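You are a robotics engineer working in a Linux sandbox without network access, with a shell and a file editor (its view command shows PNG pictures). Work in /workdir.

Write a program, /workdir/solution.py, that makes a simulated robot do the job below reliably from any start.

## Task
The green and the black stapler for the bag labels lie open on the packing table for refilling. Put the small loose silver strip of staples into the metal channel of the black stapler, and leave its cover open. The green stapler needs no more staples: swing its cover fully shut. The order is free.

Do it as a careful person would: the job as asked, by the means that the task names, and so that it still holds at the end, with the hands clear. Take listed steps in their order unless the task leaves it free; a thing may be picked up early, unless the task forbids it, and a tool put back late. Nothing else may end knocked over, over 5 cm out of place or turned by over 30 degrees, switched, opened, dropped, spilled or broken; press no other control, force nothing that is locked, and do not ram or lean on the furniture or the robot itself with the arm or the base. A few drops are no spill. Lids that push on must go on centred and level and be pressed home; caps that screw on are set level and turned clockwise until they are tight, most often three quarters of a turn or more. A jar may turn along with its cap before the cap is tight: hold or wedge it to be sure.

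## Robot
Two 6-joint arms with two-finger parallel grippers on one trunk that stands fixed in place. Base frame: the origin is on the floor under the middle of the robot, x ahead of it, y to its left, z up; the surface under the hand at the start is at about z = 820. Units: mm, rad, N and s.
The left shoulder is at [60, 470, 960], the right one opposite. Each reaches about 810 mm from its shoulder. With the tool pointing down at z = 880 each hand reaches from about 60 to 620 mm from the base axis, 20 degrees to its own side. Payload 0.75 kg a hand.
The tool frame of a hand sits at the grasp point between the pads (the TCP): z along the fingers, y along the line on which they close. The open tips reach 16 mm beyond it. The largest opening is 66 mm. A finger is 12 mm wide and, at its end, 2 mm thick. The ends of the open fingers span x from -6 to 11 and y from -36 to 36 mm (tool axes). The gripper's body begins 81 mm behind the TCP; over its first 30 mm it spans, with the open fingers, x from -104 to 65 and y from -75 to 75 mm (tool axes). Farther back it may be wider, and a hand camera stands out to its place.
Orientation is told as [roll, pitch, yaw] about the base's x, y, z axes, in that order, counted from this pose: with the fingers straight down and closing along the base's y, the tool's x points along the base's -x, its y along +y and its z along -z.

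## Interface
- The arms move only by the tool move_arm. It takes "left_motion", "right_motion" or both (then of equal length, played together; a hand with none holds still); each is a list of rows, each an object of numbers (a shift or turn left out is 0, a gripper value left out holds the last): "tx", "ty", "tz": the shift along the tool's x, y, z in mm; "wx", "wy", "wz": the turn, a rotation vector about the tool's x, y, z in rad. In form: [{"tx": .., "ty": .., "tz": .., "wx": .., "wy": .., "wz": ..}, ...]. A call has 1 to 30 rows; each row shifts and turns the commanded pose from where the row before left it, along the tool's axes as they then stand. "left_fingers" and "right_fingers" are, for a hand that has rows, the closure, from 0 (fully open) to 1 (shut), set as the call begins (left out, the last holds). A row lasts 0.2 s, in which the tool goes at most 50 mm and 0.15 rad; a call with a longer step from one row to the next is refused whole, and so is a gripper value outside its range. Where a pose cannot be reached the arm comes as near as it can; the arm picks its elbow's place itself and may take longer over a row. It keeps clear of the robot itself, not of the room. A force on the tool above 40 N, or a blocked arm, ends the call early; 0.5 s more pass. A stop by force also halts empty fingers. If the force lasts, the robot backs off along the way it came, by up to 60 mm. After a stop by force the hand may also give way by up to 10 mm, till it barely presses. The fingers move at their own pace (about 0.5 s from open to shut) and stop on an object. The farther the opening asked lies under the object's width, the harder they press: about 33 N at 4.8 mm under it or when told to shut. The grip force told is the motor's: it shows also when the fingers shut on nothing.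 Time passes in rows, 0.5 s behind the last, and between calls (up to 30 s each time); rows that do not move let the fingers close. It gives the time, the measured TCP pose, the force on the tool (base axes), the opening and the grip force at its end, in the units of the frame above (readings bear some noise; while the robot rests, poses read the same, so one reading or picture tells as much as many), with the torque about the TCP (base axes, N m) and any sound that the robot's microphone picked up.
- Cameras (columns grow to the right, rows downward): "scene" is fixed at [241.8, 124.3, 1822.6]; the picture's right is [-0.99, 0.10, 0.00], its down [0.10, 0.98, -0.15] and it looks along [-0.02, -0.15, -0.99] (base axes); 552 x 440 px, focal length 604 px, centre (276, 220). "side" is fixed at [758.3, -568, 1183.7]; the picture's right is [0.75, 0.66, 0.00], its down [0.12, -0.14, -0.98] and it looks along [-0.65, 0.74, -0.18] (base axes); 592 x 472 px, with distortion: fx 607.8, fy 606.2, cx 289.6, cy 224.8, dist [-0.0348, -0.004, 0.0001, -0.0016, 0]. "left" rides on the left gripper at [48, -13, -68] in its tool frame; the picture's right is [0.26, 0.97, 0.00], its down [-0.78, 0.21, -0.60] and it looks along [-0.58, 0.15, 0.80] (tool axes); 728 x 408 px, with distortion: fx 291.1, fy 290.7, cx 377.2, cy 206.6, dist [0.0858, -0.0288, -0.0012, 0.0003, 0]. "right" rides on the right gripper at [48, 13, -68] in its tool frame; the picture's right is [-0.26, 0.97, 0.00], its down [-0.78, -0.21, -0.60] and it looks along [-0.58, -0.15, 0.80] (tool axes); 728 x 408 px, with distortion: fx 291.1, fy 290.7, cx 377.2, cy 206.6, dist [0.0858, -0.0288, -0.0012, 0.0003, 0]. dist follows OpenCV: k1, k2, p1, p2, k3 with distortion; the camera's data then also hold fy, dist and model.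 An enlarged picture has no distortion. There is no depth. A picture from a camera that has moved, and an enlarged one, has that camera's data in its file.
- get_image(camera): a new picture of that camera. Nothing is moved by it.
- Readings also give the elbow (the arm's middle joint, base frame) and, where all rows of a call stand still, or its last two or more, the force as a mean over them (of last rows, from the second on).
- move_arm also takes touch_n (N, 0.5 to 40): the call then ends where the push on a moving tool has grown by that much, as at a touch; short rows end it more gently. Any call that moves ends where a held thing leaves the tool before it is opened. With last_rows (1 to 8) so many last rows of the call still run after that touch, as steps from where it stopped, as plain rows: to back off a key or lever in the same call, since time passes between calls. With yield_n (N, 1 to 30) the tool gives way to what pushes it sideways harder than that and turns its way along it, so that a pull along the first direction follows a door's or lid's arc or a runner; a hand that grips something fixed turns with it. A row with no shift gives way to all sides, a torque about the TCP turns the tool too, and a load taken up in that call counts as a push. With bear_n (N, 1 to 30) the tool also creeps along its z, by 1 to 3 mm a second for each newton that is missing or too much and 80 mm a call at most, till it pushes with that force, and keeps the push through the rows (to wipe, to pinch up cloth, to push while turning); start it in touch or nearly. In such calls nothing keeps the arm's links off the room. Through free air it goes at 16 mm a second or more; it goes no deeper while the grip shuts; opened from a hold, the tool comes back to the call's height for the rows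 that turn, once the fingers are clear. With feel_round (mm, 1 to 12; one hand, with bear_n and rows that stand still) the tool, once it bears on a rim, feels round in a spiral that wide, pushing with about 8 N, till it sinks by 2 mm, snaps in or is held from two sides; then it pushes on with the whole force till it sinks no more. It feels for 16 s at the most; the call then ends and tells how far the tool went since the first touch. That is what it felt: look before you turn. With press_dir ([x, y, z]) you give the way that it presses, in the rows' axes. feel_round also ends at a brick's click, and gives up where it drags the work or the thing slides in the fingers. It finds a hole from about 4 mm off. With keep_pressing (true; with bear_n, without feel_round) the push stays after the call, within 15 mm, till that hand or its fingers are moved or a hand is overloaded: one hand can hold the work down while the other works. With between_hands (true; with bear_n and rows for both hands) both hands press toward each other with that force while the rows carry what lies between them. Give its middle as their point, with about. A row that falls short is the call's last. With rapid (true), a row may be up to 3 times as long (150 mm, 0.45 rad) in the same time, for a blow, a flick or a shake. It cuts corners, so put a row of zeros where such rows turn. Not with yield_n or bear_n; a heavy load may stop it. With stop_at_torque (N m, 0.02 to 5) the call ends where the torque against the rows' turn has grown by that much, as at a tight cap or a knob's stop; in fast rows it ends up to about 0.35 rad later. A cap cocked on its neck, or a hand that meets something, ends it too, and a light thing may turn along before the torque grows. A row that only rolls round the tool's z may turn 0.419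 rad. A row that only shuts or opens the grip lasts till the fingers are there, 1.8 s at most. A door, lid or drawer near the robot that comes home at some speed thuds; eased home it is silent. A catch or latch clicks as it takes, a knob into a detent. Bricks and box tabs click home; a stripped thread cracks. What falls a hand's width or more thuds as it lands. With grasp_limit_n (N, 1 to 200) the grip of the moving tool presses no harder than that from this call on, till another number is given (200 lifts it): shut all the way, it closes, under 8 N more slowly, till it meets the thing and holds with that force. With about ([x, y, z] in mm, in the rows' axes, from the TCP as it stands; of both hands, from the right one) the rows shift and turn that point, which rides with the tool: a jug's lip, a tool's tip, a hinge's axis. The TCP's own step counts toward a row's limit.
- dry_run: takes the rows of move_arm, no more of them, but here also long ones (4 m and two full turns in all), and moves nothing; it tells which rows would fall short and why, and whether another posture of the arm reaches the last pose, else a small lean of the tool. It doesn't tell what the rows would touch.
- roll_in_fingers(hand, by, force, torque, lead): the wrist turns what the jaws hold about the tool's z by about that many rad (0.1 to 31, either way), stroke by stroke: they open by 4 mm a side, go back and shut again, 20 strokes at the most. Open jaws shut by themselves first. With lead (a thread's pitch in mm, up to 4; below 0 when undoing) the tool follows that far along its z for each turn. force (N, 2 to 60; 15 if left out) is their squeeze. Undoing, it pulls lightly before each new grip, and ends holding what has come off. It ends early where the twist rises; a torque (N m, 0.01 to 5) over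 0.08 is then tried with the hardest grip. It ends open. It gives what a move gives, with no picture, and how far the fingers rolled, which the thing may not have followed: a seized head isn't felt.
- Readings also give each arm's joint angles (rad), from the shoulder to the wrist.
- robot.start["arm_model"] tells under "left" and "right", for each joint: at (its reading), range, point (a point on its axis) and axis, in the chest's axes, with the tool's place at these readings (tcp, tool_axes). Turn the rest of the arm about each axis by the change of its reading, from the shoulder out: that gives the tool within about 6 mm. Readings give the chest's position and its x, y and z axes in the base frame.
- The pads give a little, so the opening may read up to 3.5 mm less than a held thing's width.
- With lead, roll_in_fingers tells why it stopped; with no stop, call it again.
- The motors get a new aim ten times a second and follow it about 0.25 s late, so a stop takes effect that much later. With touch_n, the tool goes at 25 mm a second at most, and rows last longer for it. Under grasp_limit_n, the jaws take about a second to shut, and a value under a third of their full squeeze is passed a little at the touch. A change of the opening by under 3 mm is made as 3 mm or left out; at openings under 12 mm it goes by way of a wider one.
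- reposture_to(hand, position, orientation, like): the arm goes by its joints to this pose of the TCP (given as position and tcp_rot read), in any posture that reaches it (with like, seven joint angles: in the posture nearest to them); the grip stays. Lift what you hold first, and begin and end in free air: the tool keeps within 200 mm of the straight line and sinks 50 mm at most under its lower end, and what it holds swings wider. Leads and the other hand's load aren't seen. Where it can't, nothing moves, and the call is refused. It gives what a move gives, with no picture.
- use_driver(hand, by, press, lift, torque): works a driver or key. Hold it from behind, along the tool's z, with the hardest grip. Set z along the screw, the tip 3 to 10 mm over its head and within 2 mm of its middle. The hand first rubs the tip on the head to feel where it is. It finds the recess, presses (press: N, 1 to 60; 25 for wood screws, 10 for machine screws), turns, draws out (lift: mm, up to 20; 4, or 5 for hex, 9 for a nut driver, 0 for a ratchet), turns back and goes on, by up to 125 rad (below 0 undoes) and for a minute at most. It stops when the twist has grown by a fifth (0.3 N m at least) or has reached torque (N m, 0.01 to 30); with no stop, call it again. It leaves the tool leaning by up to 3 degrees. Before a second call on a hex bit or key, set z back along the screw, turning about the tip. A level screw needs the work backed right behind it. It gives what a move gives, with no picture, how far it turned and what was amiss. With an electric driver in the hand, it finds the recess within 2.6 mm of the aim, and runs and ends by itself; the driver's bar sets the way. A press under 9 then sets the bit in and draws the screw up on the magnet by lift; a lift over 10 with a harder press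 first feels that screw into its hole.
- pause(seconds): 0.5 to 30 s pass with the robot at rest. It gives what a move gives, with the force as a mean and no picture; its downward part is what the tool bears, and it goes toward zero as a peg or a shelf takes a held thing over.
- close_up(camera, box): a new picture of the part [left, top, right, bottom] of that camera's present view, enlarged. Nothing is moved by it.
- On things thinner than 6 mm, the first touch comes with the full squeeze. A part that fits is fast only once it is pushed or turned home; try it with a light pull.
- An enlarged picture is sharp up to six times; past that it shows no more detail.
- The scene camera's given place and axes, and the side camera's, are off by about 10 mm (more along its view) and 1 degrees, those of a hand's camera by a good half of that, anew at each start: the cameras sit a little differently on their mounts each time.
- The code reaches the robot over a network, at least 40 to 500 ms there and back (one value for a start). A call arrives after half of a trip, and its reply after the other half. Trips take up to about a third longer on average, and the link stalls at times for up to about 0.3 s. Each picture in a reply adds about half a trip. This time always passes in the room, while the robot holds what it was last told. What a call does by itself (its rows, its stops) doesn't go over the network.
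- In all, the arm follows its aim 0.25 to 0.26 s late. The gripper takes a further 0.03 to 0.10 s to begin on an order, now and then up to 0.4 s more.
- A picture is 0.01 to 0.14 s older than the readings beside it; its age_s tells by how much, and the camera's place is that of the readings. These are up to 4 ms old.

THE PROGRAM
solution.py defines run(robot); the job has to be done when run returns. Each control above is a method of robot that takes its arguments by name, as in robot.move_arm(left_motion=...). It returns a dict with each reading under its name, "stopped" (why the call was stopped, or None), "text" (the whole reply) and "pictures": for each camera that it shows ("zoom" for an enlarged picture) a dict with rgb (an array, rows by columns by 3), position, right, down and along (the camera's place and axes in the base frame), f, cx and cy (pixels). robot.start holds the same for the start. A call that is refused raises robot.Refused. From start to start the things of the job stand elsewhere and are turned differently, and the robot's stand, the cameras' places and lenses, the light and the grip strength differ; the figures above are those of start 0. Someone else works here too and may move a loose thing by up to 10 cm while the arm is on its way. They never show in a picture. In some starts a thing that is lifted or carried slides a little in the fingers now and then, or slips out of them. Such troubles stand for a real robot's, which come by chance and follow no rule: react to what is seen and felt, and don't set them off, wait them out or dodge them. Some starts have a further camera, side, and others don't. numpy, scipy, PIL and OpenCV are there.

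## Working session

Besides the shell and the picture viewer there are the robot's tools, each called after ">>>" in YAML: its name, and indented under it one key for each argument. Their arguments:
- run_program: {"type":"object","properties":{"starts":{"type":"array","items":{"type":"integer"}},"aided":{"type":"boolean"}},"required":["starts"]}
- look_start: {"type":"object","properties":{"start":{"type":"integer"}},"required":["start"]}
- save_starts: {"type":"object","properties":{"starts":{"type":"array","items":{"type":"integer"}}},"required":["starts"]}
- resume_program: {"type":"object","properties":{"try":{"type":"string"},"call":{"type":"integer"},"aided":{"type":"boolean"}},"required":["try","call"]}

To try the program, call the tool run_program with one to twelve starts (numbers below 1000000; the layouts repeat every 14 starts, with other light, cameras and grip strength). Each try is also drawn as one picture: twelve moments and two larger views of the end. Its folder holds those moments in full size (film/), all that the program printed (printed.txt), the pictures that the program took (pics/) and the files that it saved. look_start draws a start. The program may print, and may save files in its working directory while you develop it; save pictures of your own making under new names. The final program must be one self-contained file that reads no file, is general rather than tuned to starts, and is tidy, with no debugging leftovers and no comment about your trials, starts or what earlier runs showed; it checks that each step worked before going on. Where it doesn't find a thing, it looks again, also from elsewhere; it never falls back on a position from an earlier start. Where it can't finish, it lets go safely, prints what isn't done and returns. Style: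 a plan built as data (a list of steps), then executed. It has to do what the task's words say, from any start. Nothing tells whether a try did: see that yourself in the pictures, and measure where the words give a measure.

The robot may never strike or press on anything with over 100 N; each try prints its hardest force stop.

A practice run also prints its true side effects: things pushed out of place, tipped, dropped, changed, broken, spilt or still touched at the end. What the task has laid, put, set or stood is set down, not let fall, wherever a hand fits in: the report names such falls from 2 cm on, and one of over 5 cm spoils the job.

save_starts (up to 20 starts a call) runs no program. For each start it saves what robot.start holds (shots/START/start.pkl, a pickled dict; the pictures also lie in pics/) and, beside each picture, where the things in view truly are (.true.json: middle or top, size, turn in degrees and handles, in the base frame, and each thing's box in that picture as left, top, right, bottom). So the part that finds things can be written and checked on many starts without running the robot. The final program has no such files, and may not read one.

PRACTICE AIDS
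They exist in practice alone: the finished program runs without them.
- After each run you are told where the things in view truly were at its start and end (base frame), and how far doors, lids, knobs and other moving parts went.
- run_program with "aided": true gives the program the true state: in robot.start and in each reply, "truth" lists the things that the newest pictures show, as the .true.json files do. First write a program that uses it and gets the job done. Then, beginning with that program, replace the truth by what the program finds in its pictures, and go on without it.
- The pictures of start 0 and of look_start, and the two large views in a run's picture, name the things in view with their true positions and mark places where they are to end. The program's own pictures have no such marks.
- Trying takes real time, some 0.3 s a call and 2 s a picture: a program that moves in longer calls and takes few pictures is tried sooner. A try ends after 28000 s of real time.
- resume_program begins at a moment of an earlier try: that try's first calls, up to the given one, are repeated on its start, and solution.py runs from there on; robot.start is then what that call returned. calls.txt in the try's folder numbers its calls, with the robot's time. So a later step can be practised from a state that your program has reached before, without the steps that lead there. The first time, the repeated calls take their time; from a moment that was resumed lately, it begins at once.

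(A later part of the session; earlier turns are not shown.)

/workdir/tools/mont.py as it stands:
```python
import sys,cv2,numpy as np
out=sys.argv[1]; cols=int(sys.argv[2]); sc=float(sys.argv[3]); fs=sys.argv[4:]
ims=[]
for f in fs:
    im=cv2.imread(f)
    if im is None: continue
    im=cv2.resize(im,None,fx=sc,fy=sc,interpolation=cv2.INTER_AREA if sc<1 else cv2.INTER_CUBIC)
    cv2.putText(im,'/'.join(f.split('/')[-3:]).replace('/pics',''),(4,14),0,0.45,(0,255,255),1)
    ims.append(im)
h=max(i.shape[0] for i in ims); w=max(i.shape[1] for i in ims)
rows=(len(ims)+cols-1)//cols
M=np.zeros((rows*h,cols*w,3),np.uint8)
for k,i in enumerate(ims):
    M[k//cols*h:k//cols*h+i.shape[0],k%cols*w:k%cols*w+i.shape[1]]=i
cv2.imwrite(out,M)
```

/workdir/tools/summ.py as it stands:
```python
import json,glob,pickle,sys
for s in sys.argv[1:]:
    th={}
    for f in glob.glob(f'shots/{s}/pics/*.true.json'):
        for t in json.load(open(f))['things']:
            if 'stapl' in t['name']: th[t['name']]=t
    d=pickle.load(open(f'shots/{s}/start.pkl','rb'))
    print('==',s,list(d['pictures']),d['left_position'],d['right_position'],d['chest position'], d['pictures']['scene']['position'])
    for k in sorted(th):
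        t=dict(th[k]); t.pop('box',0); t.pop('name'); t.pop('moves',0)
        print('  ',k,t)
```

```bash
cd /workdir; cut -c1-170 $(ls -d runs/* | tail -1)/printed.txt | sed 's/  */ /g'
```

```text
clock: 1.6
left_position: [380.0, 27.5, 997.9]
left_tcp_rot: [-0.002, -0.234, -0.778]
left_contact_force: [2.8, -3.7, 6.8]
left_wrist_torque: [0.29, 0.25, 0.03]
left_opening: 66.0
left_finger_force: 0.1
left_joint angles: [0.958, 0.52, 0.0, 1.047, -0.04, 1.347, 0.183]
left_elbow: [175.1, 306.1, 1191.1]
right_position: [289.3, -204.2, 1161.1]
right_tcp_rot: [-0.005, 0.005, 0.0]
right_contact_force: [-1.0, -0.4, -0.5]
right_wrist_torque: [-0.17, 0.03, -0.03]
right_opening: 66.0
right_finger_force: 0.1
right_joint angles: [0.859, 0.038, 0.0, 1.182, 0.002, 1.93, 0.857]
right_elbow: [106.0, -416.1, 1257.0]
chest position: [0.0, 0.0, 960.1]
chest axes: [[1.0, 0.0, 0.0], [0.0, 1.0, 0.0], [0.0, 0.0, 1.0]]
start t 1.6 qm [ 959.2 518.7 1048.3 -40.9 1344.8 184.9] lag [ -3.3 -1.7 -3.3 -0.5 -1. -10.5] tau [-0.08, -3.16, -2.86, -0.05, -0.83, 0.02] fk-p [ 0.3 0.4 -0.3]
down t 3.1 qm [ 957.8 550.7 1225.7 -41.8 1135.2 185.2] lag [-1.9 -5.6 7.1 -2.8 -7.1 -1. ] tau [-0.09, -3.73, -3.49, 0.01, -1.03, 0.04] fk-p [-0.1 -0.1 -0.5]
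pause t 4.9 qm [ 956.9 552.7 1228.1 -41.5 1132.8 185.4] lag [-1.1 -7.6 4.7 -3.1 -4.7 -1.2] tau [-0.26, -3.32, -2.89, -0.09, -0.69, -0.03] fk-p [-0.5 -0.1 0.1]
pause t 6.7 qm [ 956.6 553.6 1229.1 -41.1 1133. 185. ] lag [-0.8 -8.5 3.7 -3.6 -4.8 -0.8] tau [-0.01, -2.36, -1.82, 0.02, -0.25, -0.02] fk-p [-0.6 -0.2 -0. ]
pause t 8.5 qm [ 956.5 551.7 1233.6 -41.1 1130.3 185. ] lag [-0.7 -6.6 -0.8 -3.5 -2.2 -0.8] tau [0.14, -2.54, -1.69, 0.03, -0.1, -0.01] fk-p [-0.3 -0.7 0.4]
zero t 9.6 qm [ 956.5 552.1 1233.8 -40.9 1130.7 184.9] lag [-0.7 -7. -0.9 -3.7 -2.6 -0.7] tau [0.23, -1.94, -0.86, 0.14, 0.31, 0.02] fk-p [0.4 0.3 0. ]
zero t 10.6 qm [ 957.7 553.5 1232.4 -43.4 1131.1 187.1] lag [-1.8 -8.4 0.4 -1.3 -3. -2.9] tau [-0.19, -0.63, 1.45, 0.01, 1.42, 0.01] fk-p [0.6 0.3 0.4]
j0 +1 t 11.7 qm [ 957.5 553.9 1232.4 -43.3 1130.7 186.9] lag [-0.6 -8.8 0.4 -1.3 -2.5 -2.7] tau [-0.14, -1.89, -1.19, 0.01, -0.05, 0.04] fk-p [0.5 0.3 0.6]
j0 +1 t 12.8 qm [ 957.4 555. 1231.3 -42.9 1132.7 186.6] lag [ 0.5 -9.9 1.5 -1.7 -4.6 -2.5] tau [-0.16, -1.92, -1.44, -0.02, -0.23, 0.04] fk-p [ 0.6 0.2 -0.2]
j0 +1 t 13.8 qm [ 957.2 554.5 1232.5 -42.9 1132. 186.4] lag [ 1.7 -9.4 0.3 -1.8 -3.8 -2.2] tau [0.31, -1.56, -0.78, 0.1, 0.12, -0.03] fk-p [ 0.6 0. -0.1]
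j0 +1 t 14.8 qm [ 956.8 554.1 1234.5 -41.6 1130.1 180.7] lag [ 3.1 -9. -1.6 -3.1 -2. 3.5] tau [0.18, -2.73, -2.73, -0.02, -0.96, 0.02] fk-p [ 0.4 0.4 -0.4]
j0 +1 t 15.8 qm [ 957. 556.4 1232.4 -41.2 1132. 180.8] lag [ 3.8 -11.3 0.4 -3.4 -3.8 3.4] tau [-0.68, -1.21, -0.38, -0.26, 0.23, 0.02] fk-p [0.5 0.6 0.2]
j0 +1 t 16.9 qm [ 957.8 556.5 1232.8 -41.4 1131.4 181.6] lag [ 4.1 -11.4 -0. -3.2 -3.3 2.6] tau [0.07, -0.01, 1.82, 0.03, 1.46, -0.02] fk-p [-0.1 0.1 0.4]
j0 -1 t 18.0 qm [ 958.3 556.5 1233.2 -42.7 1131.3 182.7] lag [ 2.5 -11.4 -0.4 -2. -3.1 1.5] tau [-0.48, -1.3, -0.35, -0.18, 0.19, 0.0] fk-p [-0. 0.1 0.5]
j0 -1 t 19.1 qm [ 958.1 556. 1234.6 -42.6 1130.3 182.5] lag [ 1.8 -10.9 -1.8 -2. -2.1 1.7] tau [-0.29, -2.6, -3.32, -0.2, -1.52, -0.02] fk-p [-0. -0.1 0.7]
j0 -1 t 20.1 qm [ 958.1 556.9 1233.9 -42.8 1132.2 180.6] lag [ 0.7 -11.8 -1.1 -1.8 -4.1 3.5] tau [0.28, -1.86, -1.89, -0.01, -0.67, -0.0] fk-p [-0.3 0.2 -0.7]
j0 -1 t 21.1 qm [ 958. 556.5 1235.3 -42.4 1131.1 178.4] lag [ -0.1 -11.4 -2.5 -2.3 -3. 5.8] tau [0.01, -0.74, 0.44, -0.07, 0.69, -0.02] fk-p [-0.2 0.1 -0.5]
j0 -1 t 22.2 qm [ 958. 556.6 1235.5 -42.4 1130.9 178.4] lag [ -1.1 -11.5 -2.7 -2.3 -2.7 5.8] tau [0.23, -0.65, 0.31, 0.03, 0.56, 0.01] fk-p [-0.2 0.1 -0.4]
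j0 -1 t 23.2 qm [ 957. 556.6 1235.8 -42.1 1130.5 177.4] lag [ -1.1 -11.5 -3. -2.5 -2.4 6.8] tau [0.81, 0.64, 3.36, 0.27, 2.26, -0.01] fk-p [ 0.3 0.4 -0.3]
j0 -1 t 24.3 qm [ 956.6 556.9 1235.1 -42.5 1136. 183. ] lag [ -1.8 -11.8 -2.3 -2.2 -7.8 1.2] tau [0.07, 1.45, 4.84, 0.15, 3.05, -0.0] fk-p [ 0.1 0.4 -0.3]
j0 -1 t 25.3 qm [ 956.5 557.1 1234.5 -42.4 1136.4 182.8] lag [ -2.6 -12. -1.7 -2.2 -8.3 1.4] tau [0.13, 1.06, 4.14, 0.18, 2.71, 0.0] fk-p [ 0.3 -0.1 0.2]
j1 +1 t 26.4 qm [ 956.2 556.9 1235.9 -43.8 1128.3 183.2] lag [-2.4 -3.8 -3.1 -0.9 -0.2 1. ] tau [-0.01, -3.52, -3.56, 0.02, -1.14, 0.03] fk-p [-0.3 0. -0.1]
j1 +1 t 27.4 qm [ 955.5 568.4 1237.9 -43. 1124.8 182.6] lag [-1.6 -7.3 -5.1 -1.7 3.3 1.5] tau [0.32, -0.15, 2.24, 0.14, 1.66, 0.03] fk-p [0.1 0. 0.2]
j1 +1 t 28.5 qm [ 955.8 577.6 1237.4 -43. 1128.3 183.2] lag [-2. -8.5 -4.6 -1.7 -0.1 0.9] tau [-0.08, 0.3, 3.47, 0.04, 2.43, 0.01] fk-p [0.1 0.3 0.1]
j1 +1 t 29.5 qm [ 955.3 580. 1236.8 -43.1 1125.5 182.8] lag [-1.4 -2.9 -4. -1.6 2.7 1.4] tau [0.18, -3.18, -2.62, -0.04, -0.52, 0.02] fk-p [-0. -0.1 -0.3]
j1 +1 t 30.6 qm [ 954.7 588.9 1237.3 -41.3 1124.9 181.8] lag [-0.9 -3.8 -4.5 -3.3 3.2 2.3] tau [0.23, -2.71, -1.9, 0.1, -0.28, 0.07] fk-p [-0.1 0. 0.6]
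j1 +1 t 31.6 qm [ 954.5 596.9 1239.6 -42.1 1122.9 182.3] lag [-0.6 -3.8 -6.7 -2.6 5.2 1.9] tau [0.15, -1.92, -0.5, 0.03, 0.42, -0.0] fk-p [-0.2 -0.2 0.7]
j1 -1 t 32.7 qm [ 955. 597.1 1239.8 -42.9 1129.8 183.1] lag [ -1.2 -12. -7. -1.7 -1.6 1.1] tau [0.09, 1.82, 4.55, 0.14, 2.66, 0.02] fk-p [ 0.1 -0.4 -0.2]
j1 -1 t 33.7 qm [ 954.8 598.1 1237.7 -42.5 1132.8 182.6] lag [ -0.9 -21. -4.9 -2.2 -4.6 1.6] tau [-0.46, 1.28, 1.42, -0.07, 0.37, 0.01] fk-p [-0.1 -0.2 -0.3]
j1 -1 t 34.8 qm [ 954.7 597.2 1238.9 -42.5 1132.4 182.6] lag [ -0.9 -28.1 -6.1 -2.2 -4.3 1.6] tau [-0.18, 0.39, -0.66, 0.03, -0.53, 0.03] fk-p [ 0. -0.5 -0.1]
j1 -1 t 35.9 qm [ 955.3 597.4 1238. -45.3 1130.7 184.4] lag [ -1.5 -36.3 -5.2 0.7 -2.5 -0.2] tau [-0.63, -0.63, -3.45, -0.2, -2.27, 0.02] fk-p [ 0.2 -0.3 -0.3]
j1 -1 t 37.1 qm [ 955.3 596.1 1239.7 -45.1 1131.2 184.3] lag [ -1.4 -43. -6.9 0.5 -3. -0.1] tau [0.46, 1.79, -1.03, 0.06, -1.41, -0.03] fk-p [ 0.2 -0.4 -0.4]
j1 -1 t 38.1 qm [ 954.9 596.5 1238. -42.9 1132.1 182.8] lag [ -1. -51.4 -5.2 -1.8 -4. 1.3] tau [0.57, 2.72, -0.15, 0.15, -1.36, -0.01] fk-p [ 0.3 -0.2 0.4]
j1 -1 t 39.1 qm [ 955.3 585. 1234.9 -45.7 1132. 184. ] lag [ -1.5 -47.9 -2.1 1. -3.9 0.1] tau [0.68, 0.02, -4.05, 0.04, -3.03, -0.01] fk-p [-0. 0.1 -0.3]
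j1 -1 t 40.2 qm [ 954.6 583. 1235.5 -44.9 1136.3 182.9] lag [ -0.7 -53.9 -2.7 0.2 -8.1 1.3] tau [0.23, 4.81, 3.26, 0.09, 0.36, -0.01] fk-p [-0.2 -0.1 -0.1]
j2 +1 t 41.3 qm [ 954.3 576.7 1238.8 -44.4 1130.1 182.4] lag [ -0.4 -47.6 2. -0.2 -2. 1.8] tau [1.05, -1.35, -7.09, 0.13, -4.9, -0.03] fk-p [-0.3 -0. 0.3]
j2 +1 t 42.3 qm [ 953.9 574.9 1247.6 -43.9 1128. 184. ] lag [ -0.1 -45.8 1.2 -0.8 0.2 0.2] tau [0.02, -0.53, -6.17, -0.22, -4.5, 0.01] fk-p [ 0. 0.3 -0.2]
j2 +1 t 43.4 qm [ 952.5 573.9 1252.8 -41.7 1131.5 179.8] lag [ 1.3 -44.8 4. -3. -3.4 4.4] tau [0.27, 0.76, -2.82, 0.15, -2.86, 0.03] fk-p [ 0.2 -0.6 0.6]
j2 +1 t 44.5 qm [ 953.2 574.1 1260.3 -42.7 1131.2 181.2] lag [ 0.6 -45. 4.5 -1.9 -3. 3. ] tau [0.21, -1.54, -6.61, 0.08, -4.56, 0.03] fk-p [0.4 0.1 0.2]
j2 +1 t 45.5 qm [ 953.2 573.3 1265.5 -44. 1132. 181.8] lag [ 0.6 -44.2 7.3 -0.6 -3.9 2.3] tau [-0.08, -0.79, -5.83, 0.01, -4.3, 0.03] fk-p [ 0.3 -0.2 -0.2]
j2 +1 t 46.6 qm [ 953.2 572.8 1275.9 -43.7 1130.2 182. ] lag [ 0.6 -43.7 5. -1. -2.1 2.2] tau [0.58, -1.03, -6.2, 0.19, -4.24, 0.04] fk-p [0.1 0.2 0.4]
j2 -1 t 47.6 qm [ 952.6 572. 1278.5 -42.8 1132.3 181.1] lag [ 1.2 -42.9 -5.7 -1.8 -4.2 3.1] tau [-0.08, 4.3, 4.61, 0.16, 1.58, 0.01] fk-p [ 0. -0. 0.2]
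j2 -1 t 48.6 qm [ 953.1 572.7 1270.3 -42.7 1134.7 181.2] lag [ 0.8 -43.6 -5.5 -2. -6.6 2.9] tau [0.55, 3.91, 3.87, 0.15, 1.24, -0.04] fk-p [0.2 0.2 0.2]
j2 -1 t 49.7 qm [ 952.6 571.8 1268.9 -44. 1135.2 181.3] lag [ 1.2 -42.7 -12.1 -0.6 -7.1 2.9] tau [-0.54, 3.55, 3.13, -0.05, 1.16, -0.03] fk-p [ 0.1 -0.2 -0.1]
j2 -1 t 50.8 qm [ 953.3 571.6 1259.7 -45.2 1127.6 182.3] lag [ 0.5 -42.4 -10.9 0.5 0.5 1.9] tau [0.42, 3.51, 2.15, 0.05, 0.29, -0.05] fk-p [0.1 0. 0.2]
j2 -1 t 51.9 qm [ 953.4 570.8 1249.1 -43.3 1132.6 183.2] lag [ 0.4 -41.6 -8.3 -1.3 -4.5 1. ] tau [0.11, 3.74, 3.12, -0.03, 0.83, -0.04] fk-p [0.4 0. 0.2]
j2 -1 t 53.0 qm [ 953.9 570.8 1244.6 -46.5 1132.6 184.8] lag [ 0. -41.7 -11.8 1.9 -4.4 -0.6] tau [-0.52, 4.03, 3.69, -0.02, 1.49, -0.02] fk-p [0.2 0.1 0. ]
j2 -1 t 54.1 qm [ 953.2 569.9 1240.9 -45.3 1129.8 182.5] lag [ 0.6 -40.8 -16.1 0.7 -1.7 1.7] tau [0.25, 3.72, 3.03, 0.04, 1.16, -0.05] fk-p [-0.1 0.3 -0.7]
j2 -1 t 55.1 qm [ 953.3 569.9 1225.5 -45.5 1133.1 183. ] lag [ 0.6 -40.8 -8.7 0.8 -5. 1.1] tau [-0.29, 4.07, 4.24, -0.15, 1.59, -0.06] fk-p [ 0.2 -0.1 0.7]
j3 +1 t 56.2 qm [ 953.6 569.2 1225.2 -45.9 1132.1 183.5] lag [ 0.3 -40.1 -8.4 6.3 -4. 0.7] tau [-0.17, 3.58, 2.9, -0.08, 0.97, -0.05] fk-p [0.1 0.2 0.2]
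j3 +1 t 57.2 qm [ 954.1 569. 1223.9 -39.1 1132.5 184. ] lag [ -0.3 -39.9 -7.1 4.5 -4.4 0.1] tau [0.32, 3.0, 2.1, 0.03, 0.34, -0.02] fk-p [0.4 0.1 0.3]
j3 +1 t 58.3 qm [ 953.8 568.5 1223.4 -31.9 1132.3 182.6] lag [ 0.1 -39.4 -6.6 2.2 -4.2 1.6] tau [0.33, 3.31, 2.5, 0.06, 0.57, 0.0] fk-p [ 0.2 0.2 -0.2]
j3 +1 t 59.3 qm [ 953.1 568.7 1221.4 -29.5 1133.7 180.8] lag [ 0.8 -39.6 -4.6 4.9 -5.6 3.4] tau [0.04, 1.41, -0.44, -0.06, -0.85, -0.05] fk-p [0.1 0.3 0.4]
j3 +1 t 60.4 qm [ 953.4 567.9 1222.5 -23.8 1132.4 181.6] lag [ 0.4 -38.8 -5.7 4.2 -4.3 2.5] tau [-0.01, 0.51, -1.55, -0.15, -1.3, -0.02] fk-p [0.2 0.1 0.6]
j3 +1 t 61.4 qm [ 953.8 566.5 1224.2 -17.7 1128.9 183.2] lag [ 0.1 -37.4 -7.4 3. -0.8 1. ] tau [0.17, 0.27, -2.53, -0.06, -1.88, -0.0] fk-p [ 0.2 -0. 0.4]
j3 -1 t 62.5 qm [ 953.1 567.4 1221.9 -15.7 1131.1 179.8] lag [ 0.8 -38.3 -5. -3.9 -3. 4.4] tau [0.17, 2.62, 1.89, -0.02, 0.47, -0.01] fk-p [0.1 0.1 0.2]
j3 -1 t 63.6 qm [ 952.7 566.1 1222.4 -23.1 1130.1 179.6] lag [ 1.1 -37. -5.6 -1.5 -2. 4.6] tau [0.29, 3.26, 3.06, 0.24, 0.85, 0.01] fk-p [-0.1 -0.1 0.7]
j3 -1 t 64.6 qm [ 952.7 565.3 1220.4 -23.1 1132.9 179.5] lag [ 1.1 -36.2 -3.6 -6.6 -4.8 4.7] tau [-0.63, 4.01, 4.94, -0.04, 2.1, 0.03] fk-p [ 0.3 -0.3 0.9]
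j3 -1 t 65.6 qm [ 953.2 565.5 1217.7 -32.2 1136. 179.9] lag [ 0.6 -36.4 -0.9 -2.5 -7.8 4.3] tau [-0.41, 2.51, 2.02, 0.04, 0.43, 0.03] fk-p [ 0.1 -0.3 0.3]
j3 -1 t 66.7 qm [ 953.3 564.4 1218.8 -32.6 1133.9 180.1] lag [ 0.5 -35.3 -2. -7.1 -5.8 4.1] tau [0.4, 2.16, 1.93, 0.26, 0.61, 0.05] fk-p [ 0.3 -0.6 0.6]
j3 -1 t 67.8 qm [ 953.3 564.9 1218.3 -39.6 1133.2 179.2] lag [ 0.5 -35.8 -1.5 -5.1 -5. 5. ] tau [0.04, 0.31, -1.45, 0.06, -1.24, -0.0] fk-p [ 0.4 -0.2 0.7]
j3 -1 t 68.8 qm [ 953.5 563.9 1219.4 -47.4 1132.4 181.7] lag [ 0.3 -34.8 -2.5 -2.3 -4.3 2.4] tau [-0.25, 2.08, 1.22, 0.06, 0.15, 0.01] fk-p [ 0.2 -0.5 0.4]
j3 -1 t 69.8 qm [ 953.5 564.2 1217.8 -47.4 1133.6 181.6] lag [ 0.4 -35.1 -1. -7.3 -5.5 2.5] tau [0.5, 1.06, -0.88, 0.27, -1.12, 0.02] fk-p [ 0.4 -0.2 0.1]
j4 +1 t 71.1 qm [ 953.3 564.3 1217.3 -47.3 1134. 181.4] lag [ 0.5 -35.2 -0.5 -7.3 -0.9 2.7] tau [0.16, 0.49, -1.62, 0.14, -1.56, 0.04] fk-p [ 0.3 -0.2 0.6]
j4 +1 t 72.2 qm [ 953.3 565.1 1214.6 -54.3 1140.2 180.3] lag [ 0.6 -36. 2.3 -0.3 -2.1 3.9] tau [-0.1, 0.34, -1.47, 0.03, -1.6, 0.03] fk-p [-0.2 -0.2 0.2]
j4 +1 t 73.2 qm [ 953.3 564.4 1215.2 -54.4 1140.1 180.4] lag [ 0.6 -35.3 1.6 -0.3 3. 3.8] tau [-0.19, -0.73, -3.6, -0.03, -2.79, 0.01] fk-p [-0.1 -0.3 0.1]
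j4 +1 t 74.3 qm [ 953.1 562.7 1220.2 -53.9 1145. 180. ] lag [ 0.8 -33.6 -3.4 -0.8 3.1 4.2] tau [-0.04, 0.98, -0.58, 0.06, -1.16, 0.04] fk-p [-0.2 -0.3 -0.1]
j4 +1 t 75.3 qm [ 953.1 563.8 1217.9 -53.5 1148.1 179.8] lag [ 0.8 -34.7 -1.1 -1.2 5. 4.4] tau [0.19, -1.15, -4.76, 0.04, -3.35, 0.0] fk-p [ 0.2 -0.1 -0.1]
j4 +1 t 76.3 qm [ 953.6 562.4 1219.9 -53.8 1157.7 180.3] lag [ 0.2 -33.3 -3.1 -0.9 0.4 3.9] tau [-0.59, 2.06, 1.67, -0.08, 0.23, 0.01] fk-p [-0.1 0.2 0.1]
j4 -1 t 77.4 qm [ 953.5 562.1 1219.7 -52. 1155.9 179.5] lag [ 0.3 -33. -2.9 -2.7 -2.8 4.7] tau [-0.15, -0.07, -1.65, -0.16, -1.06, 0.0] fk-p [ 0.4 -0. 0.6]
j4 -1 t 78.5 qm [ 952.9 562.4 1218.9 -51.8 1156.4 178.8] lag [ 0.9 -33.3 -2.1 -2.8 -8.3 5.4] tau [0.06, 1.91, 1.19, -0.04, 0.3, -0.04] fk-p [ 0.1 -0.1 0.5]
j4 -1 t 79.6 qm [ 953.6 561.1 1220.7 -54.4 1144.1 180.7] lag [ 0.3 -32. -3.9 -0.3 -0.9 3.5] tau [0.0, -1.04, -3.71, -0.01, -2.29, -0.01] fk-p [0.3 0.1 0.3]
j4 -1 t 80.6 qm [ 953.6 561.1 1220.5 -54.4 1144.3 180.6] lag [ 0.3 -31.9 -3.7 -0.3 -6.2 3.5] tau [-0.29, 1.65, 0.59, 0.01, -0.17, -0.0] fk-p [ 0.5 -0.2 0.3]
j4 -1 t 81.6 qm [ 952.6 560.7 1220.1 -52.6 1141.7 179. ] lag [ 1.2 -31.6 -3.3 -2.1 -8.6 5.2] tau [0.16, 2.69, 2.92, 0.01, 1.27, -0.02] fk-p [-0.1 -0.4 -0. ]
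j4 -1 t 82.7 qm [ 953.1 561.4 1219.3 -54.8 1131. 180.5] lag [ 0.7 -32.3 -2.5 0.2 -2.9 3.6] tau [-0.54, -0.74, -3.6, -0.18, -2.34, -0.01] fk-p [-0.1 0. 0. ]
j4 -1 t 83.8 qm [ 953.2 561.2 1219.3 -54.2 1129.1 180.3] lag [ 0.7 -32.1 -2.4 -0.5 -6. 3.9] tau [-0.04, -0.24, -1.8, -0.2, -1.09, -0.07] fk-p [0.1 0. 1. ]
j4 -1 t 84.8 qm [ 953.3 561.7 1217.8 -54.7 1130.2 182.5] lag [ 0.6 -32.6 -1. 0. -12.1 1.6] tau [0.09, 2.46, 3.61, 0.03, 1.92, -0.0] fk-p [-0. 0.1 0.8]
j5 +1 t 85.9 qm [ 952.7 561. 1217.5 -53.8 1130.2 186.4] lag [ 1.1 -31.9 -0.7 -0.9 -12. 2.8] tau [-0.26, 1.75, 1.59, -0.16, 0.82, -0.09] fk-p [-0.2 0.1 0.3]
j5 +1 t 86.9 qm [ 952.9 560.2 1218.1 -54.3 1128.3 186.8] lag [ 0.9 -31.1 -1.3 -0.4 -10.2 7.4] tau [-0.01, 1.36, 1.26, -0.02, 0.68, -0.07] fk-p [-0.1 -0.1 0.7]
j5 +1 t 88.0 qm [ 953.7 560.4 1216.5 -54.7 1126.8 194.6] lag [ 0.1 -31.3 0.3 0. -8.7 4.6] tau [-0.02, 0.81, 0.16, -0.04, 0.06, -0.03] fk-p [0.3 0.1 0.4]
j5 +1 t 89.0 qm [ 953. 561.2 1214.9 -52.6 1127.3 193.8] lag [ 0.9 -32.1 1.9 -2.1 -9.2 10.4] tau [0.36, -0.72, -2.52, -0.04, -1.5, -0.08] fk-p [0.2 0.1 0.3]
j5 +1 t 90.0 qm [ 953.1 560.2 1217. -53. 1119.1 202. ] lag [ 0.8 -31.1 -0.2 -1.6 -1. 7.2] tau [-0.12, 0.38, -0.61, -0.14, -0.76, -0.05] fk-p [ 0.4 -0.1 0.5]
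j5 +1 t 91.1 qm [ 953. 559.7 1217.3 -53.3 1120.4 204. ] lag [ 0.8 -30.6 -0.5 -1.3 -2.3 10.2] tau [0.49, 1.0, 1.55, 0.05, 0.59, -0.07] fk-p [ 0.2 -0.1 0.3]
j5 -1 t 92.2 qm [ 953.2 560.4 1215.4 -53.9 1122.8 207.3] lag [ 0.6 -31.3 1.4 -0.7 -4.7 1.9] tau [0.17, 1.48, 1.71, -0.03, 0.52, -0.11] fk-p [0.1 0.1 0. ]
j5 -1 t 93.2 qm [ 953.2 559.9 1215.9 -54.1 1120.8 206.4] lag [ 0.7 -30.8 0.9 -0.6 -2.7 -2.2] tau [-0.25, -1.26, -3.69, -0.06, -2.22, 0.02] fk-p [ 0. 0.1 -0.1]
j5 -1 t 94.2 qm [ 952.9 559.8 1218. -53.4 1116.5 198.1] lag [ 1. -30.7 -1.2 -1.2 1.6 1.1] tau [0.58, -1.88, -5.54, 0.09, -3.45, 0.06] fk-p [ 0.2 -0.3 0.5]
j5 -1 t 95.3 qm [ 952.9 559.4 1219.1 -53.5 1115.9 198.2] lag [ 0.9 -30.3 -2.3 -1.2 2.3 -4. ] tau [0.17, -1.77, -5.21, -0.0, -3.23, 0.07] fk-p [ 0. 0.1 -0.1]
j5 -1 t 96.3 qm [ 952.6 559.1 1219.6 -53.5 1125.8 190.1] lag [ 1.3 -30. -2.8 -1.2 -7.7 -0.9] tau [0.13, 3.29, 5.32, 0.17, 2.68, 0.08] fk-p [-0.2 0. -0.1]
j5 -1 t 97.4 qm [ 952.8 558.7 1219.2 -54.3 1125.7 184.8] lag [ 1. -29.6 -2.4 -0.3 -7.6 -0.6] tau [-0.06, 1.86, 2.48, 0.12, 1.22, 0.07] fk-p [ 0. -0.3 0.2]
j5 -1 t 98.4 qm [ 953.2 559.3 1216.8 -54.4 1127.6 185.1] lag [ 0.7 -30.2 0. -0.3 -9.4 -5.9] tau [-0.19, 1.44, 1.69, 0.02, 0.78, 0.04] fk-p [ 0. 0. -0.2]
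j5 -1 t 99.4 qm [ 953.1 559.4 1216.2 -54.7 1128. 178.4] lag [ 0.7 -30.3 0.6 0. -9.8 -4.2] tau [-0.03, 0.01, -0.84, 0.04, -0.47, 0.02] fk-p [-0.1 0. -0.3]
```

```bash
cd /workdir; mkdir -p src
cat > src/a_motion.py <<'E'
import numpy as np
import cv2
from scipy import ndimage
from scipy.optimize import least_squares
from scipy.spatial.transform import Rotation

# Lengths are in mm and angles in rad; a pose is a 4 x 4 matrix.

X, Y, Z = np.eye(3)
TOOL_DOWN = np.diag([-1.0, 1.0, -1.0])


def turn(vector):
    return cv2.Rodrigues(np.asarray(vector, float))[0]


def turn_of(matrix):
    return Rotation.from_matrix(matrix[:3, :3]).as_rotvec()


def pose(position=(0, 0, 0), axes=np.eye(3)):
    result = np.eye(4)
    result[:3, :3], result[:3, 3] = axes, position
    return result


def inverse(frame):
    return pose(-frame[:3, :3].T @ frame[:3, 3], frame[:3, :3].T)


def carry(frame, points):
    return np.asarray(points, float) @ frame[:3, :3].T + frame[:3, 3]


def tool_pose(position, yaw, lean=0.0):
    """Fingers down, turned by yaw, their tips leaning ahead (away from the camera) by lean."""
    return pose(position, turn(Z * yaw) @ turn(-Y * lean) @ TOOL_DOWN)


def between(start, end, step=25.0, angle=0.09):
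    """Evenly spaced poses from start (left out) to end."""
    shift = end[:3, 3] - start[:3, 3]
    spin = turn_of(inverse(start) @ end)
    count = int(max(1, np.ceil(np.linalg.norm(shift) / step), np.ceil(np.linalg.norm(spin) / angle)))
    return [pose(start[:3, 3] + shift * k, start[:3, :3] @ turn(spin * k))
            for k in np.arange(1, count + 1) / count]


JOINTS = [0, 1, 3, 4, 5, 6]


class Chain:
    """Forward and inverse kinematics of one arm."""

    def __init__(self, start, side):
        model = start["arm_model"][side]
        chest = pose(start["chest position"], np.array(start["chest axes"]).T)
        self.zero = np.array(model["at"])[JOINTS]
        self.range = np.array(model["range"])[JOINTS]
        self.points = carry(chest, np.array(model["point"])[JOINTS])
        axes = np.array(model["axis"])[JOINTS] @ chest[:3, :3].T
        self.axes = axes / np.linalg.norm(axes, axis=1, keepdims=True)
        self.tool = chest @ pose(model["tcp"], Rotation.from_matrix(np.array(model["tool_axes"]).T).as_matrix())

    def forward(self, angles):
        """The tool's pose and its Jacobian."""
        frame, points, axes = np.eye(4), [], []
        for point, axis, angle in zip(self.points, self.axes, angles - self.zero):
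            points.append(carry(frame, point))
            axes.append(frame[:3, :3] @ axis)
            spin = turn(axis * angle)
            frame = frame @ pose(point - spin @ point, spin)
        frame = frame @ self.tool
        return frame, np.vstack([np.cross(axes, frame[:3, 3] - np.array(points)).T, np.array(axes).T])

    def solve(self, goal, angles):
        """The joint angles near the given ones that reach the goal, and by how much they miss it."""
        angles, weight = np.array(angles, float), np.array([1, 1, 1, 200, 200, 200.0])
        for _ in range(40):
            frame, jacobian = self.forward(angles)
            miss = weight * np.r_[goal[:3, 3] - frame[:3, 3], cv2.Rodrigues(goal[:3, :3] @ frame[:3, :3].T)[0].ravel()]
            if np.linalg.norm(miss) < 0.005:
                break
            jacobian = jacobian * weight[:, None]
            step = np.linalg.solve(jacobian.T @ jacobian + 9 * np.eye(6), jacobian.T @ miss)
            angles += step * min(1.0, 0.4 / np.abs(step).max())
            angles[2] = max(angles[2], 0.25)
        return angles, np.linalg.norm(miss)


class Arm:
    """Moves one arm so that its readings follow a path, allowing for the friction in each joint."""

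    def __init__(self, robot, side):
        self.robot, self.side = robot, side
        self.chain = Chain(robot.start, side)
        self.lag = np.array([[-3, -35, -9, -4, -7, -5], [3, 2, 6, 4, 3, 6]]) * 1e-3
        self.read(robot.start)
        self.command = self.pose
        self.aim = self.angles.copy()

    def read(self, reply):
        get = lambda name: reply[f"{self.side}_{name}"]
        self.reply = reply
        self.pose = pose(get("position"), Rotation.from_euler("xyz", get("tcp_rot")).as_matrix() @ TOOL_DOWN)
        self.angles = self.chain.solve(self.pose, np.array(get("joint angles"))[JOINTS])[0]
        self.force, self.opening = np.array(get("contact_force")), get("opening")

    def jump(self, goal):
        """Goes to the goal by the joints, in free air; the commanded pose is then known exactly."""
        angles = self.chain.solve(goal, self.angles)[0]
        euler = Rotation.from_matrix(goal[:3, :3] @ TOOL_DOWN).as_euler("xyz")
        self.read(self.robot.reposture_to(hand=self.side, position=goal[:3, 3].tolist(), orientation=euler.tolist(),
                                          like=np.insert(angles, 2, 0.0).tolist()))
        self.command, self.aim = goal, angles

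    def send(self, aims, **options):
        """Commands the poses of these joint angles, one row each or more; False if the arm was stopped."""
        rows, last = [], self.command
        for aim in aims:
            for frame in between(last, self.chain.forward(aim)[0], 48.0, 0.145):
                step = inverse(last) @ frame
                rows.append(dict(zip(("tx", "ty", "tz", "wx", "wy", "wz"), map(float, np.r_[step[:3, 3], turn_of(step)]))))
                last = frame
        for first in range(0, len(rows), 30):
            self.read(self.robot.move_arm(**{f"{self.side}_motion": rows[first:first + 30]}, **options))
            if self.reply["stopped"]:
                self.command, self.aim = self.pose, self.angles.copy()
                return False
        self.command, self.aim = last, aims[-1]
        return True

    def follow(self, path, learn=True, **options):
        """Takes the tool through the poses of the path; False if the arm was stopped."""
        begin = angles = self.angles
        lag, aims, run = self.aim - angles, [], np.zeros(6)
        for frame in path:
            goal = self.chain.solve(frame, angles)[0]
            step = goal - angles
            wanted = np.where(step > 0, self.lag[1], self.lag[0])
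            change = (wanted - lag) * np.clip(np.abs(step) / 0.002, 0, 1)
            change[change * step < 0] *= 0.5
            if not aims and np.abs(change).max() > 0.012:
                aims.append(angles + lag + 0.7 * change)
            lag = lag + change
            run = np.where(step * run >= 0, run + step, step)
            aims.append(goal + lag)
            angles = goal
        if not self.send(aims, **options):
            return False
        if learn:
            for joint in np.flatnonzero(np.abs(run) > 0.002):
                side = int(run[joint] > 0)
                self.lag[side, joint] += 0.6 * (self.aim[joint] - self.angles[joint] - self.lag[side, joint])
        return True

    def go(self, goal, step=25.0, **options):
        return self.follow(between(self.pose, goal, step), **options)

    def grip(self, opening, **options):
        """Sets the fingers to this opening with the arm at rest."""
        options[f"{self.side}_fingers"] = float(np.clip(1 - opening / 66.0, 0, 1))
        return self.send([self.aim], **options)
E
cat > src/dev.py <<'E'


import pickle
np.set_printoptions(precision=1, suppress=True, linewidth=200)
LOG = []
def show(a, tag, goal=None):
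    s = f"{tag} t={a.reply['clock']} p={a.pose[:3,3]} F={a.force} op={a.opening} elbow={a.angles[2]:.2f} lag={np.round((a.aim-a.angles)*1000).astype(int)}"
    if goal is not None: s += f" err={a.pose[:3,3]-goal[:3,3]} {turn_of(a.pose@inverse(goal))*1000}"
    extra = [l for l in a.reply['text'].split('\n') if not l.startswith(('left', 'right', 'chest', 'clock'))]
    print(s, a.reply['stopped'] or '', ' | '.join(extra)[:300])
def snap(robot, a, tag, box=None, camera=None):
    camera = camera or a.side
    r = robot.get_image(camera=camera) if box is None else robot.close_up(camera=camera, box=box)
    pic = r['pictures'][camera if box is None else 'zoom']
    LOG.append(dict(tag=tag, pic=pic, tool=a.pose.copy(), angles=a.angles.copy(), opening=a.opening, side=a.side, camera=camera, truth=r.get('truth')))
    pickle.dump(LOG, open('log.pkl', 'wb'))
    return r
def truth(r):
    return {t['name']: t for t in (r.get('truth') or [])}
E
cat > tools/build.sh <<'E'
#!/bin/bash
cd /workdir; cat "$@" > solution.py; python3 -m py_compile solution.py && rm -rf __pycache__
E
chmod +x tools/build.sh
cat > src/t_green.py <<'E'
def run(robot):
    A=Arm(robot,'right'); th=truth(robot.start)
    piv=np.array(th['green stapler cover']['pivot']); yaw=-np.pi/4
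    u=np.array([np.cos(yaw),np.sin(yaw),0])
    def at(r,ang,off,lean):
        a=np.radians(ang); d=u*np.cos(a)+Z*np.sin(a); n=-u*np.sin(a)+Z*np.cos(a)
        T=tool_pose(piv+d*r+n*off,yaw,np.radians(lean)); return T@pose([0,0,-16])
    def st(tag,g=None):
        show(A,tag,g)
        r=snap(robot,A,tag,camera='side',box=[290,300,590,470] if 0 else None); t=truth(r)
        print('    ',{k:(v.get('now'),v['centre'],v.get('yaw'),v.get('tilt')) for k,v in t.items() if 'green' in k})
    g=at(85,139,45,15); hi=g.copy(); hi[2,3]=1020
    A.jump(hi); A.grip(0); st('hi',hi)
    g=at(95,139,30,15); A.go(g); st('behind',g)
    for ang,lean in [(139,15),(120,15),(100,15),(80,10),(60,5),(40,0),(28,0),(20,0),(16,0),(13,0)]:
        g=at(85,ang,10,lean); A.go(g,step=8,learn=False); st(f'ang{ang}',g)
    g=A.pose.copy(); g[2,3]+=80; A.go(g); st('up',g)
E
tools/build.sh src/a_motion.py src/dev.py src/t_green.py
```

```text
(no output)
```

>>> run_program:
  starts: [2]
  aided: true

```text
start 2: the program ran to its end; ended at 19 s after 27 calls; force stops 0; side effects: none; picture: runs/004_start2/film.png
truly, at the start (base frame, mm): staple strip middle [319.0, 237.0, 822.0], turned -21.0 degrees; black stapler staple channel top [382.0, 28.0, 848.0], turned -45.0 degrees; green stapler cover middle [300.0, -120.0, 865.0], turned to 125.0 degrees (shut 4.0, open 125.0); black stapler cover middle [295.0, 115.0, 872.0], turned to 125.0 degrees (shut 4.0, open 125.0); green stapler magazine middle [365.0, -185.0, 843.0], turned to 14.0 degrees (shut 14.0, open 0.0); black stapler magazine middle [372.0, 38.0, 845.0], turned to 14.0 degrees (shut 14.0, open 0.0); green stapler middle [362.0, -182.0, 835.0], turned -45.0 degrees; black stapler middle [369.0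, 41.0, 835.0], turned -45.0 degrees; paper label middle [482.0, 48.0, 820.0], its own corners [[470.0, 16.0, 820.0], [500.0, 19.0, 820.0], [494.0, 80.0, 820.0], [464.0, 77.0, 820.0]], 100% lying open; sweet bun middle [514.0, 131.0, 839.0]; sweet bun middle [513.0, 188.0, 838.0]; sweet bun middle [571.0, 129.0, 839.0]; open film bag middle [571.0, 158.0, 835.0]; sweet bun middle [571.0, 187.0, 839.0]; staple drawer middle [412.0, 80.0, 725.0], slid to 0.0 (shut 0.0, open 300.0); labelled bun bag middle [588.0, -322.0, 856.0], turned -120.0 degrees
truly, at the end (base frame, mm): staple strip middle [319.0, 237.0, 822.0], turned -21.0 degrees; black stapler staple channel top [382.0, 28.0, 848.0], turned -45.0 degrees; green stapler cover middle [329.0, -150.0, 866.0], turned to 124.4 degrees (shut 4.0, open 125.0); green stapler magazine middle [394.0, -215.0, 843.0], turned to 14.0 degrees (shut 14.0, open 0.0); green stapler middle [391.0, -212.0, 835.0], turned -44.0 degrees; black stapler cover middle [295.0, 115.0, 872.0], turned to 125.0 degrees (shut 4.0, open 125.0); labelled bun bag middle [588.0, -322.0, 856.0], turned -120.0 degrees; black stapler magazine middle [372.0, 38.0, 845.0], turned to 14.0 degrees (shut 14.0, open 0.0); black stapler middle [369.0, 41.0, 835.0], turned -45.0 degrees; labelled bun bag middle [681.0, -178.0, 907.0], turned 7.0 degrees; labelled bun bag middle [688.0, -255.0, 948.0], turned 5.0 degrees; paper label middle [482.0, 48.0, 820.0], its own corners [[470.0, 16.0, 820.0], [500.0, 19.0, 820.0], [494.0, 80.0, 820.0], [464.0, 77.0, 820.0]], 100% lying open; labelled bun bag middle [693.0, -204.0, 851.0], turned 3.0 degrees; labelled bun bag middle [678.0, -387.0, 864.0], turned 126.0 degrees; sweet bun middle [514.0, 131.0,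 839.0]; staple drawer middle [412.0, 80.0, 725.0], slid to 0.0 (shut 0.0, open 300.0)
truly, parts that move: green stapler cover turns from 4 (shut) to 125 (open) degrees: 125 at the start, 124.4 to 125 on the way, 124.4 at the end; black stapler cover turns from 4 (shut) to 125 (open) degrees: 125 at the start, 125 to 125 on the way, 125 at the end; green stapler magazine turns from 14 (shut) to 0 (open) degrees: 14 at the start, 14 to 14 on the way, 14 at the end; black stapler magazine turns from 14 (shut) to 0 (open) degrees: 14 at the start, 14 to 14 on the way, 14 at the end; staple drawer slides from 0 (shut) to 300 (open) mm: 0 at the start, 0 to 0 on the way, 0 at the end
gazine': (14.0, [394.0, -215.0, 843.0], None, None), 'green stapler': (None, [391.0, -212.0, 835.0], -44.0, 0)}
ang60 t=11.9 p=[ 352.2 -172.2  931.6] F=[11.4 13.9 -0.4] op=0.0 elbow=1.65 lag=[ -7 -41   5   8  -8  -6] err=[-0.7  0.7 -2. ] [-6.2  0.9  5. ]  
     {'green stapler cover': (124.4, [329.0, -150.0, 866.0], None, None), 'green stapler magazine': (14.0, [394.0, -215.0, 843.0], None, None), 'green stapler': (None, [391.0, -212.0, 835.0], -44.0, 0)}
ang40 t=13.6 p=[ 370.9 -190.6  916.1] F=[1.  3.  6.1] op=0.0 elbow=1.68 lag=[-6 -2  3  4 -4 -9] err=[-0.6  0.9 -1.2] [ 0.   0.  -1.6]  
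     {'green stapler cover': (124.4, [329.0, -150.0, 866.0], None, None), 'green stapler magazine': (14.0, [394.0, -215.0, 843.0], None, None), 'green stapler': (None, [391.0, -212.0, 835.0], -44.0, 0)}
ang28 t=14.9 p=[ 379.  -199.9  902.5] F=[1.5 1.7 7.5] op=0.0 elbow=1.70 lag=[-3  0  0  2 -2 -6] err=[-0.7 -0.2 -1.2] [ 1.4  1.4 -1.6]  
     {'green stapler cover': (124.4, [329.0, -150.0, 866.0], None, None), 'green stapler magazine': (14.0, [394.0, -215.0, 843.0], None, None), 'green stapler': (None, [391.0, -212.0, 835.0], -44.0, 0)}
ang20 t=15.9 p=[ 383.7 -204.8  891.9] F=[1.1 2.3 7.6] op=0.0 elbow=1.71 lag=[-2 -4  3 -5 -8 -1] err=[-0.4 -0.7 -1.6] [-2.1  4.9  2.4]  
     {'green stapler cover': (124.4, [329.0, -150.0, 866.0], None, None), 'green stapler magazine': (14.0, [394.0, -215.0, 843.0], None, None), 'green stapler': (None, [391.0, -212.0, 835.0], -44.0, 0)}
ang16 t=16.8 p=[ 386.1 -206.5  887. ] F=[1.1 1.9 6.7] op=0.0 elbow=1.72 lag=[-1 -3  4 -6 -7  6] err=[ 0.3 -0.7 -1. ] [-0.7  2.1  7.4]  
     {'green stapler cover': (124.4, [329.0, -150.0, 866.0], None, None), 'green stapler magazine': (14.0, [394.0, -215.0, 843.0], None, None), 'green stapler': (None, [391.0, -212.0, 835.0], -44.0, 0)}
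ang13 t=17.7 p=[ 387.1 -208.2  882.6] F=[0.7 2.  5. ] op=0.0 elbow=1.72 lag=[-3 -2  3  0 -7  4] err=[ 0.1 -1.2 -1.3] [-6.4 -0.7  0.4]  
     {'green stapler cover': (124.4, [329.0, -150.0, 866.0], None, None), 'green stapler magazine': (14.0, [394.0, -215.0, 843.0], None, None), 'green stapler': (None, [391.0, -212.0, 835.0], -44.0, 0)}
up t=19.3 p=[ 386.5 -209.   959.5] F=[ 1.5  1.4 -8.6] op=0.0 elbow=1.59 lag=[ -2 -38 -16   1   7  -6] err=[-0.6 -0.8 -3.1] [-2.8  4.2 -6. ]  
     {'green stapler cover': (124.4, [329.0, -150.0, 866.0], None, None), 'green stapler magazine': (14.0, [394.0, -215.0, 843.0], None, None), 'green stapler': (None, [391.0, -212.0, 835.0], -44.0, 0)}
```

```bash
cd /workdir; R=runs/004_start2; head -10 $R/printed.txt | cut -c1-220; python3 - <<'E'
import cv2,glob,numpy as np
fs=sorted(glob.glob('/workdir/runs/004_start2/pics/*side.png'))[1:9]
ims=[cv2.imread(f)[130:472,200:592] for f in fs]
cv2.imwrite('/workdir/view/a.png',np.vstack([np.hstack(ims[:4]),np.hstack(ims[4:])]))
E
```

```text
hi t=2.8 p=[ 260.4  -83.3 1014.9] F=[-3.7 -9.9 -1.6] op=0.0 elbow=1.27 lag=[ 3 -8 -5 -4 -9  2] err=[-0.4 -2.5 -5.1] [-19.4  12.   -3.6]  
     {'green stapler cover': (125.0, [300.0, -120.0, 865.0], None, None), 'green stapler magazine': (14.0, [365.0, -185.0, 843.0], None, None), 'green stapler': (None, [362.0, -182.0, 835.0], -45.0, 0)}
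behind t=4.4 p=[262.1 -83.5 891.6] F=[1.  1.4 4.8] op=0.0 elbow=1.55 lag=[ 0 -2  3 -6 -7  7] err=[-0.4 -1.  -2.5] [-5.6  3.9 -0.4]  
     {'green stapler cover': (125.0, [300.0, -120.0, 865.0], None, None), 'green stapler': (None, [362.0, -182.0, 835.0], -45.0, 0), 'green stapler magazine': (14.0, [365.0, -185.0, 843.0], None, None)}
ang139 t=5.9 p=[277.  -96.1 897.7] F=[ 6.4 17.5 -2.5] op=0.0 elbow=1.57 lag=[ -3 -48   8  -6  -4  -6] err=[-0.1  1.  -5. ] [-5.6  3.9 -0.4]  
     {'green stapler cover': (124.8, [313.0, -132.0, 865.0], None, None), 'green stapler': (None, [375.0, -195.0, 835.0], -45.0, 0), 'green stapler magazine': (14.0, [378.0, -198.0, 843.0], None, None)}
ang120 t=7.5 p=[ 290.6 -112.9  918.4] F=[ 5.5 11.5 -3.4] op=0.0 elbow=1.58 lag=[ -2 -43  -2  -4   3   0] err=[-0.3 -2.  -4.7] [-13.3   5.8   4.7]  
     {'green stapler cover': (124.4, [326.0, -147.0, 866.0], None, None), 'green stapler': (None, [388.0, -209.0, 835.0], -45.0, 0), 'green stapler magazine': (14.0, [391.0, -212.0, 843.0], None, None)}
ang100 t=9.0 p=[ 309.6 -130.8  932.3] F=[ 7.6 14.8 -3.2] op=0.0 elbow=1.59 lag=[ -2 -43   1  -5   5   1] err=[-0.1 -1.1 -4.1] [-9.1  5.9  4.5]  
     {'green stapler cover': (124.4, [329.0, -150.0, 866.0], None, None), 'green stapler magazine': (14.0, [394.0, -215.0, 843.0], None, None), 'green stapler': (None, [391.0, -212.0, 835.0], -44.0, 0)}
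```

View /workdir/view/a.png

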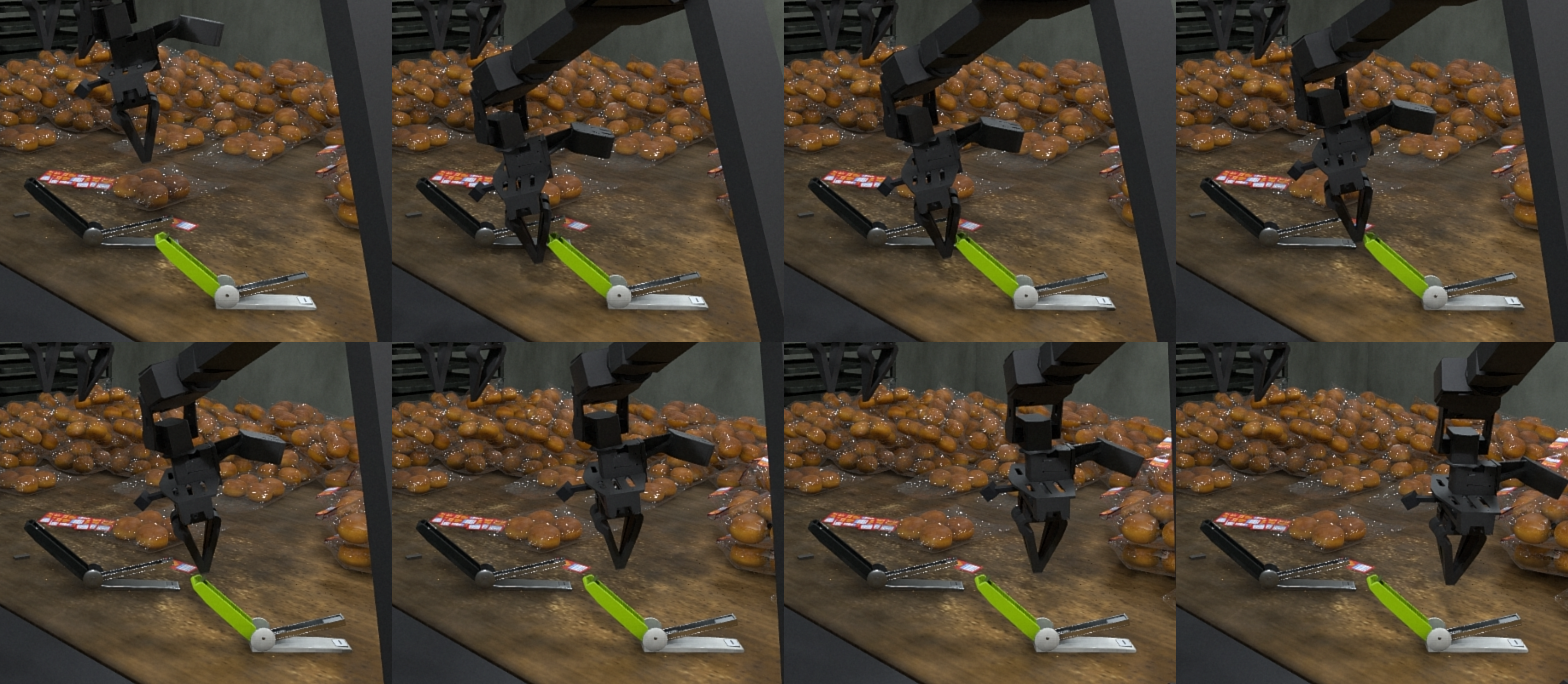

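```bash
cd /workdir; cat > src/t_green.py <<'E'
def run(robot):
    A=Arm(robot,'right'); th=truth(robot.start)
    piv=np.array(th['green stapler cover']['pivot']); yaw=-np.pi/4
    u=np.array([np.cos(yaw),np.sin(yaw),0])
    def at(r,ang,off,lean):
        a=np.radians(ang); d=u*np.cos(a)+Z*np.sin(a); n=-u*np.sin(a)+Z*np.cos(a)
        T=tool_pose(piv+d*r+n*off,yaw,np.radians(lean)); return T@pose([0,0,-16])
    def st(tag,g=None):
        show(A,tag,g)
        r=snap(robot,A,tag,camera='side'); t=truth(r)
        print('    ',[(k[14:],v.get('now'),v['centre'],v.get('yaw'),v.get('tilt')) for k,v in sorted(t.items()) if 'green' in k])
        return t
    g=at(85,139,8,30); hi=g@pose([0,0,-80])
    A.jump(hi); A.grip(50); st('hi',hi)
    A.go(g); st('round',g); snap(robot,A,'round')
    A.grip(0,grasp_limit_n=10); st('grip',g)
    T0=A.pose.copy(); P=pose(piv)
    v=np.cross(Z,u)
    for a in (20,40,60):
        g=P@pose(axes=turn(v*np.radians(a)))@inverse(P)@T0
        A.go(g,step=6); t=st(f'turn{a}',g)
    A.grip(50); t=st('open')
    A.go(A.pose@pose([0,0,-60])); t=st('away')
    piv=np.array(t['green stapler cover']['pivot']); now=t['green stapler cover']['now']+14
    A.grip(0)
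    A.go(at(130,now+15,30,0)); A.go(at(90,now+15,14,-10))
    for ang in [60,40,28,22,19,17,15,13,11]:
        if ang>now+5: continue
        g=at(90,ang,6,-10); A.go(g,step=4,learn=ang>30); st(f'ang{ang}',g)
    g=A.pose.copy(); g[2,3]+=80; A.go(g); st('up',g)
    snap(robot,A,'end',camera='side',box=[410,360,530,460])
E
tools/build.sh src/a_motion.py src/dev.py src/t_green.py
```

```text
(no output)
```

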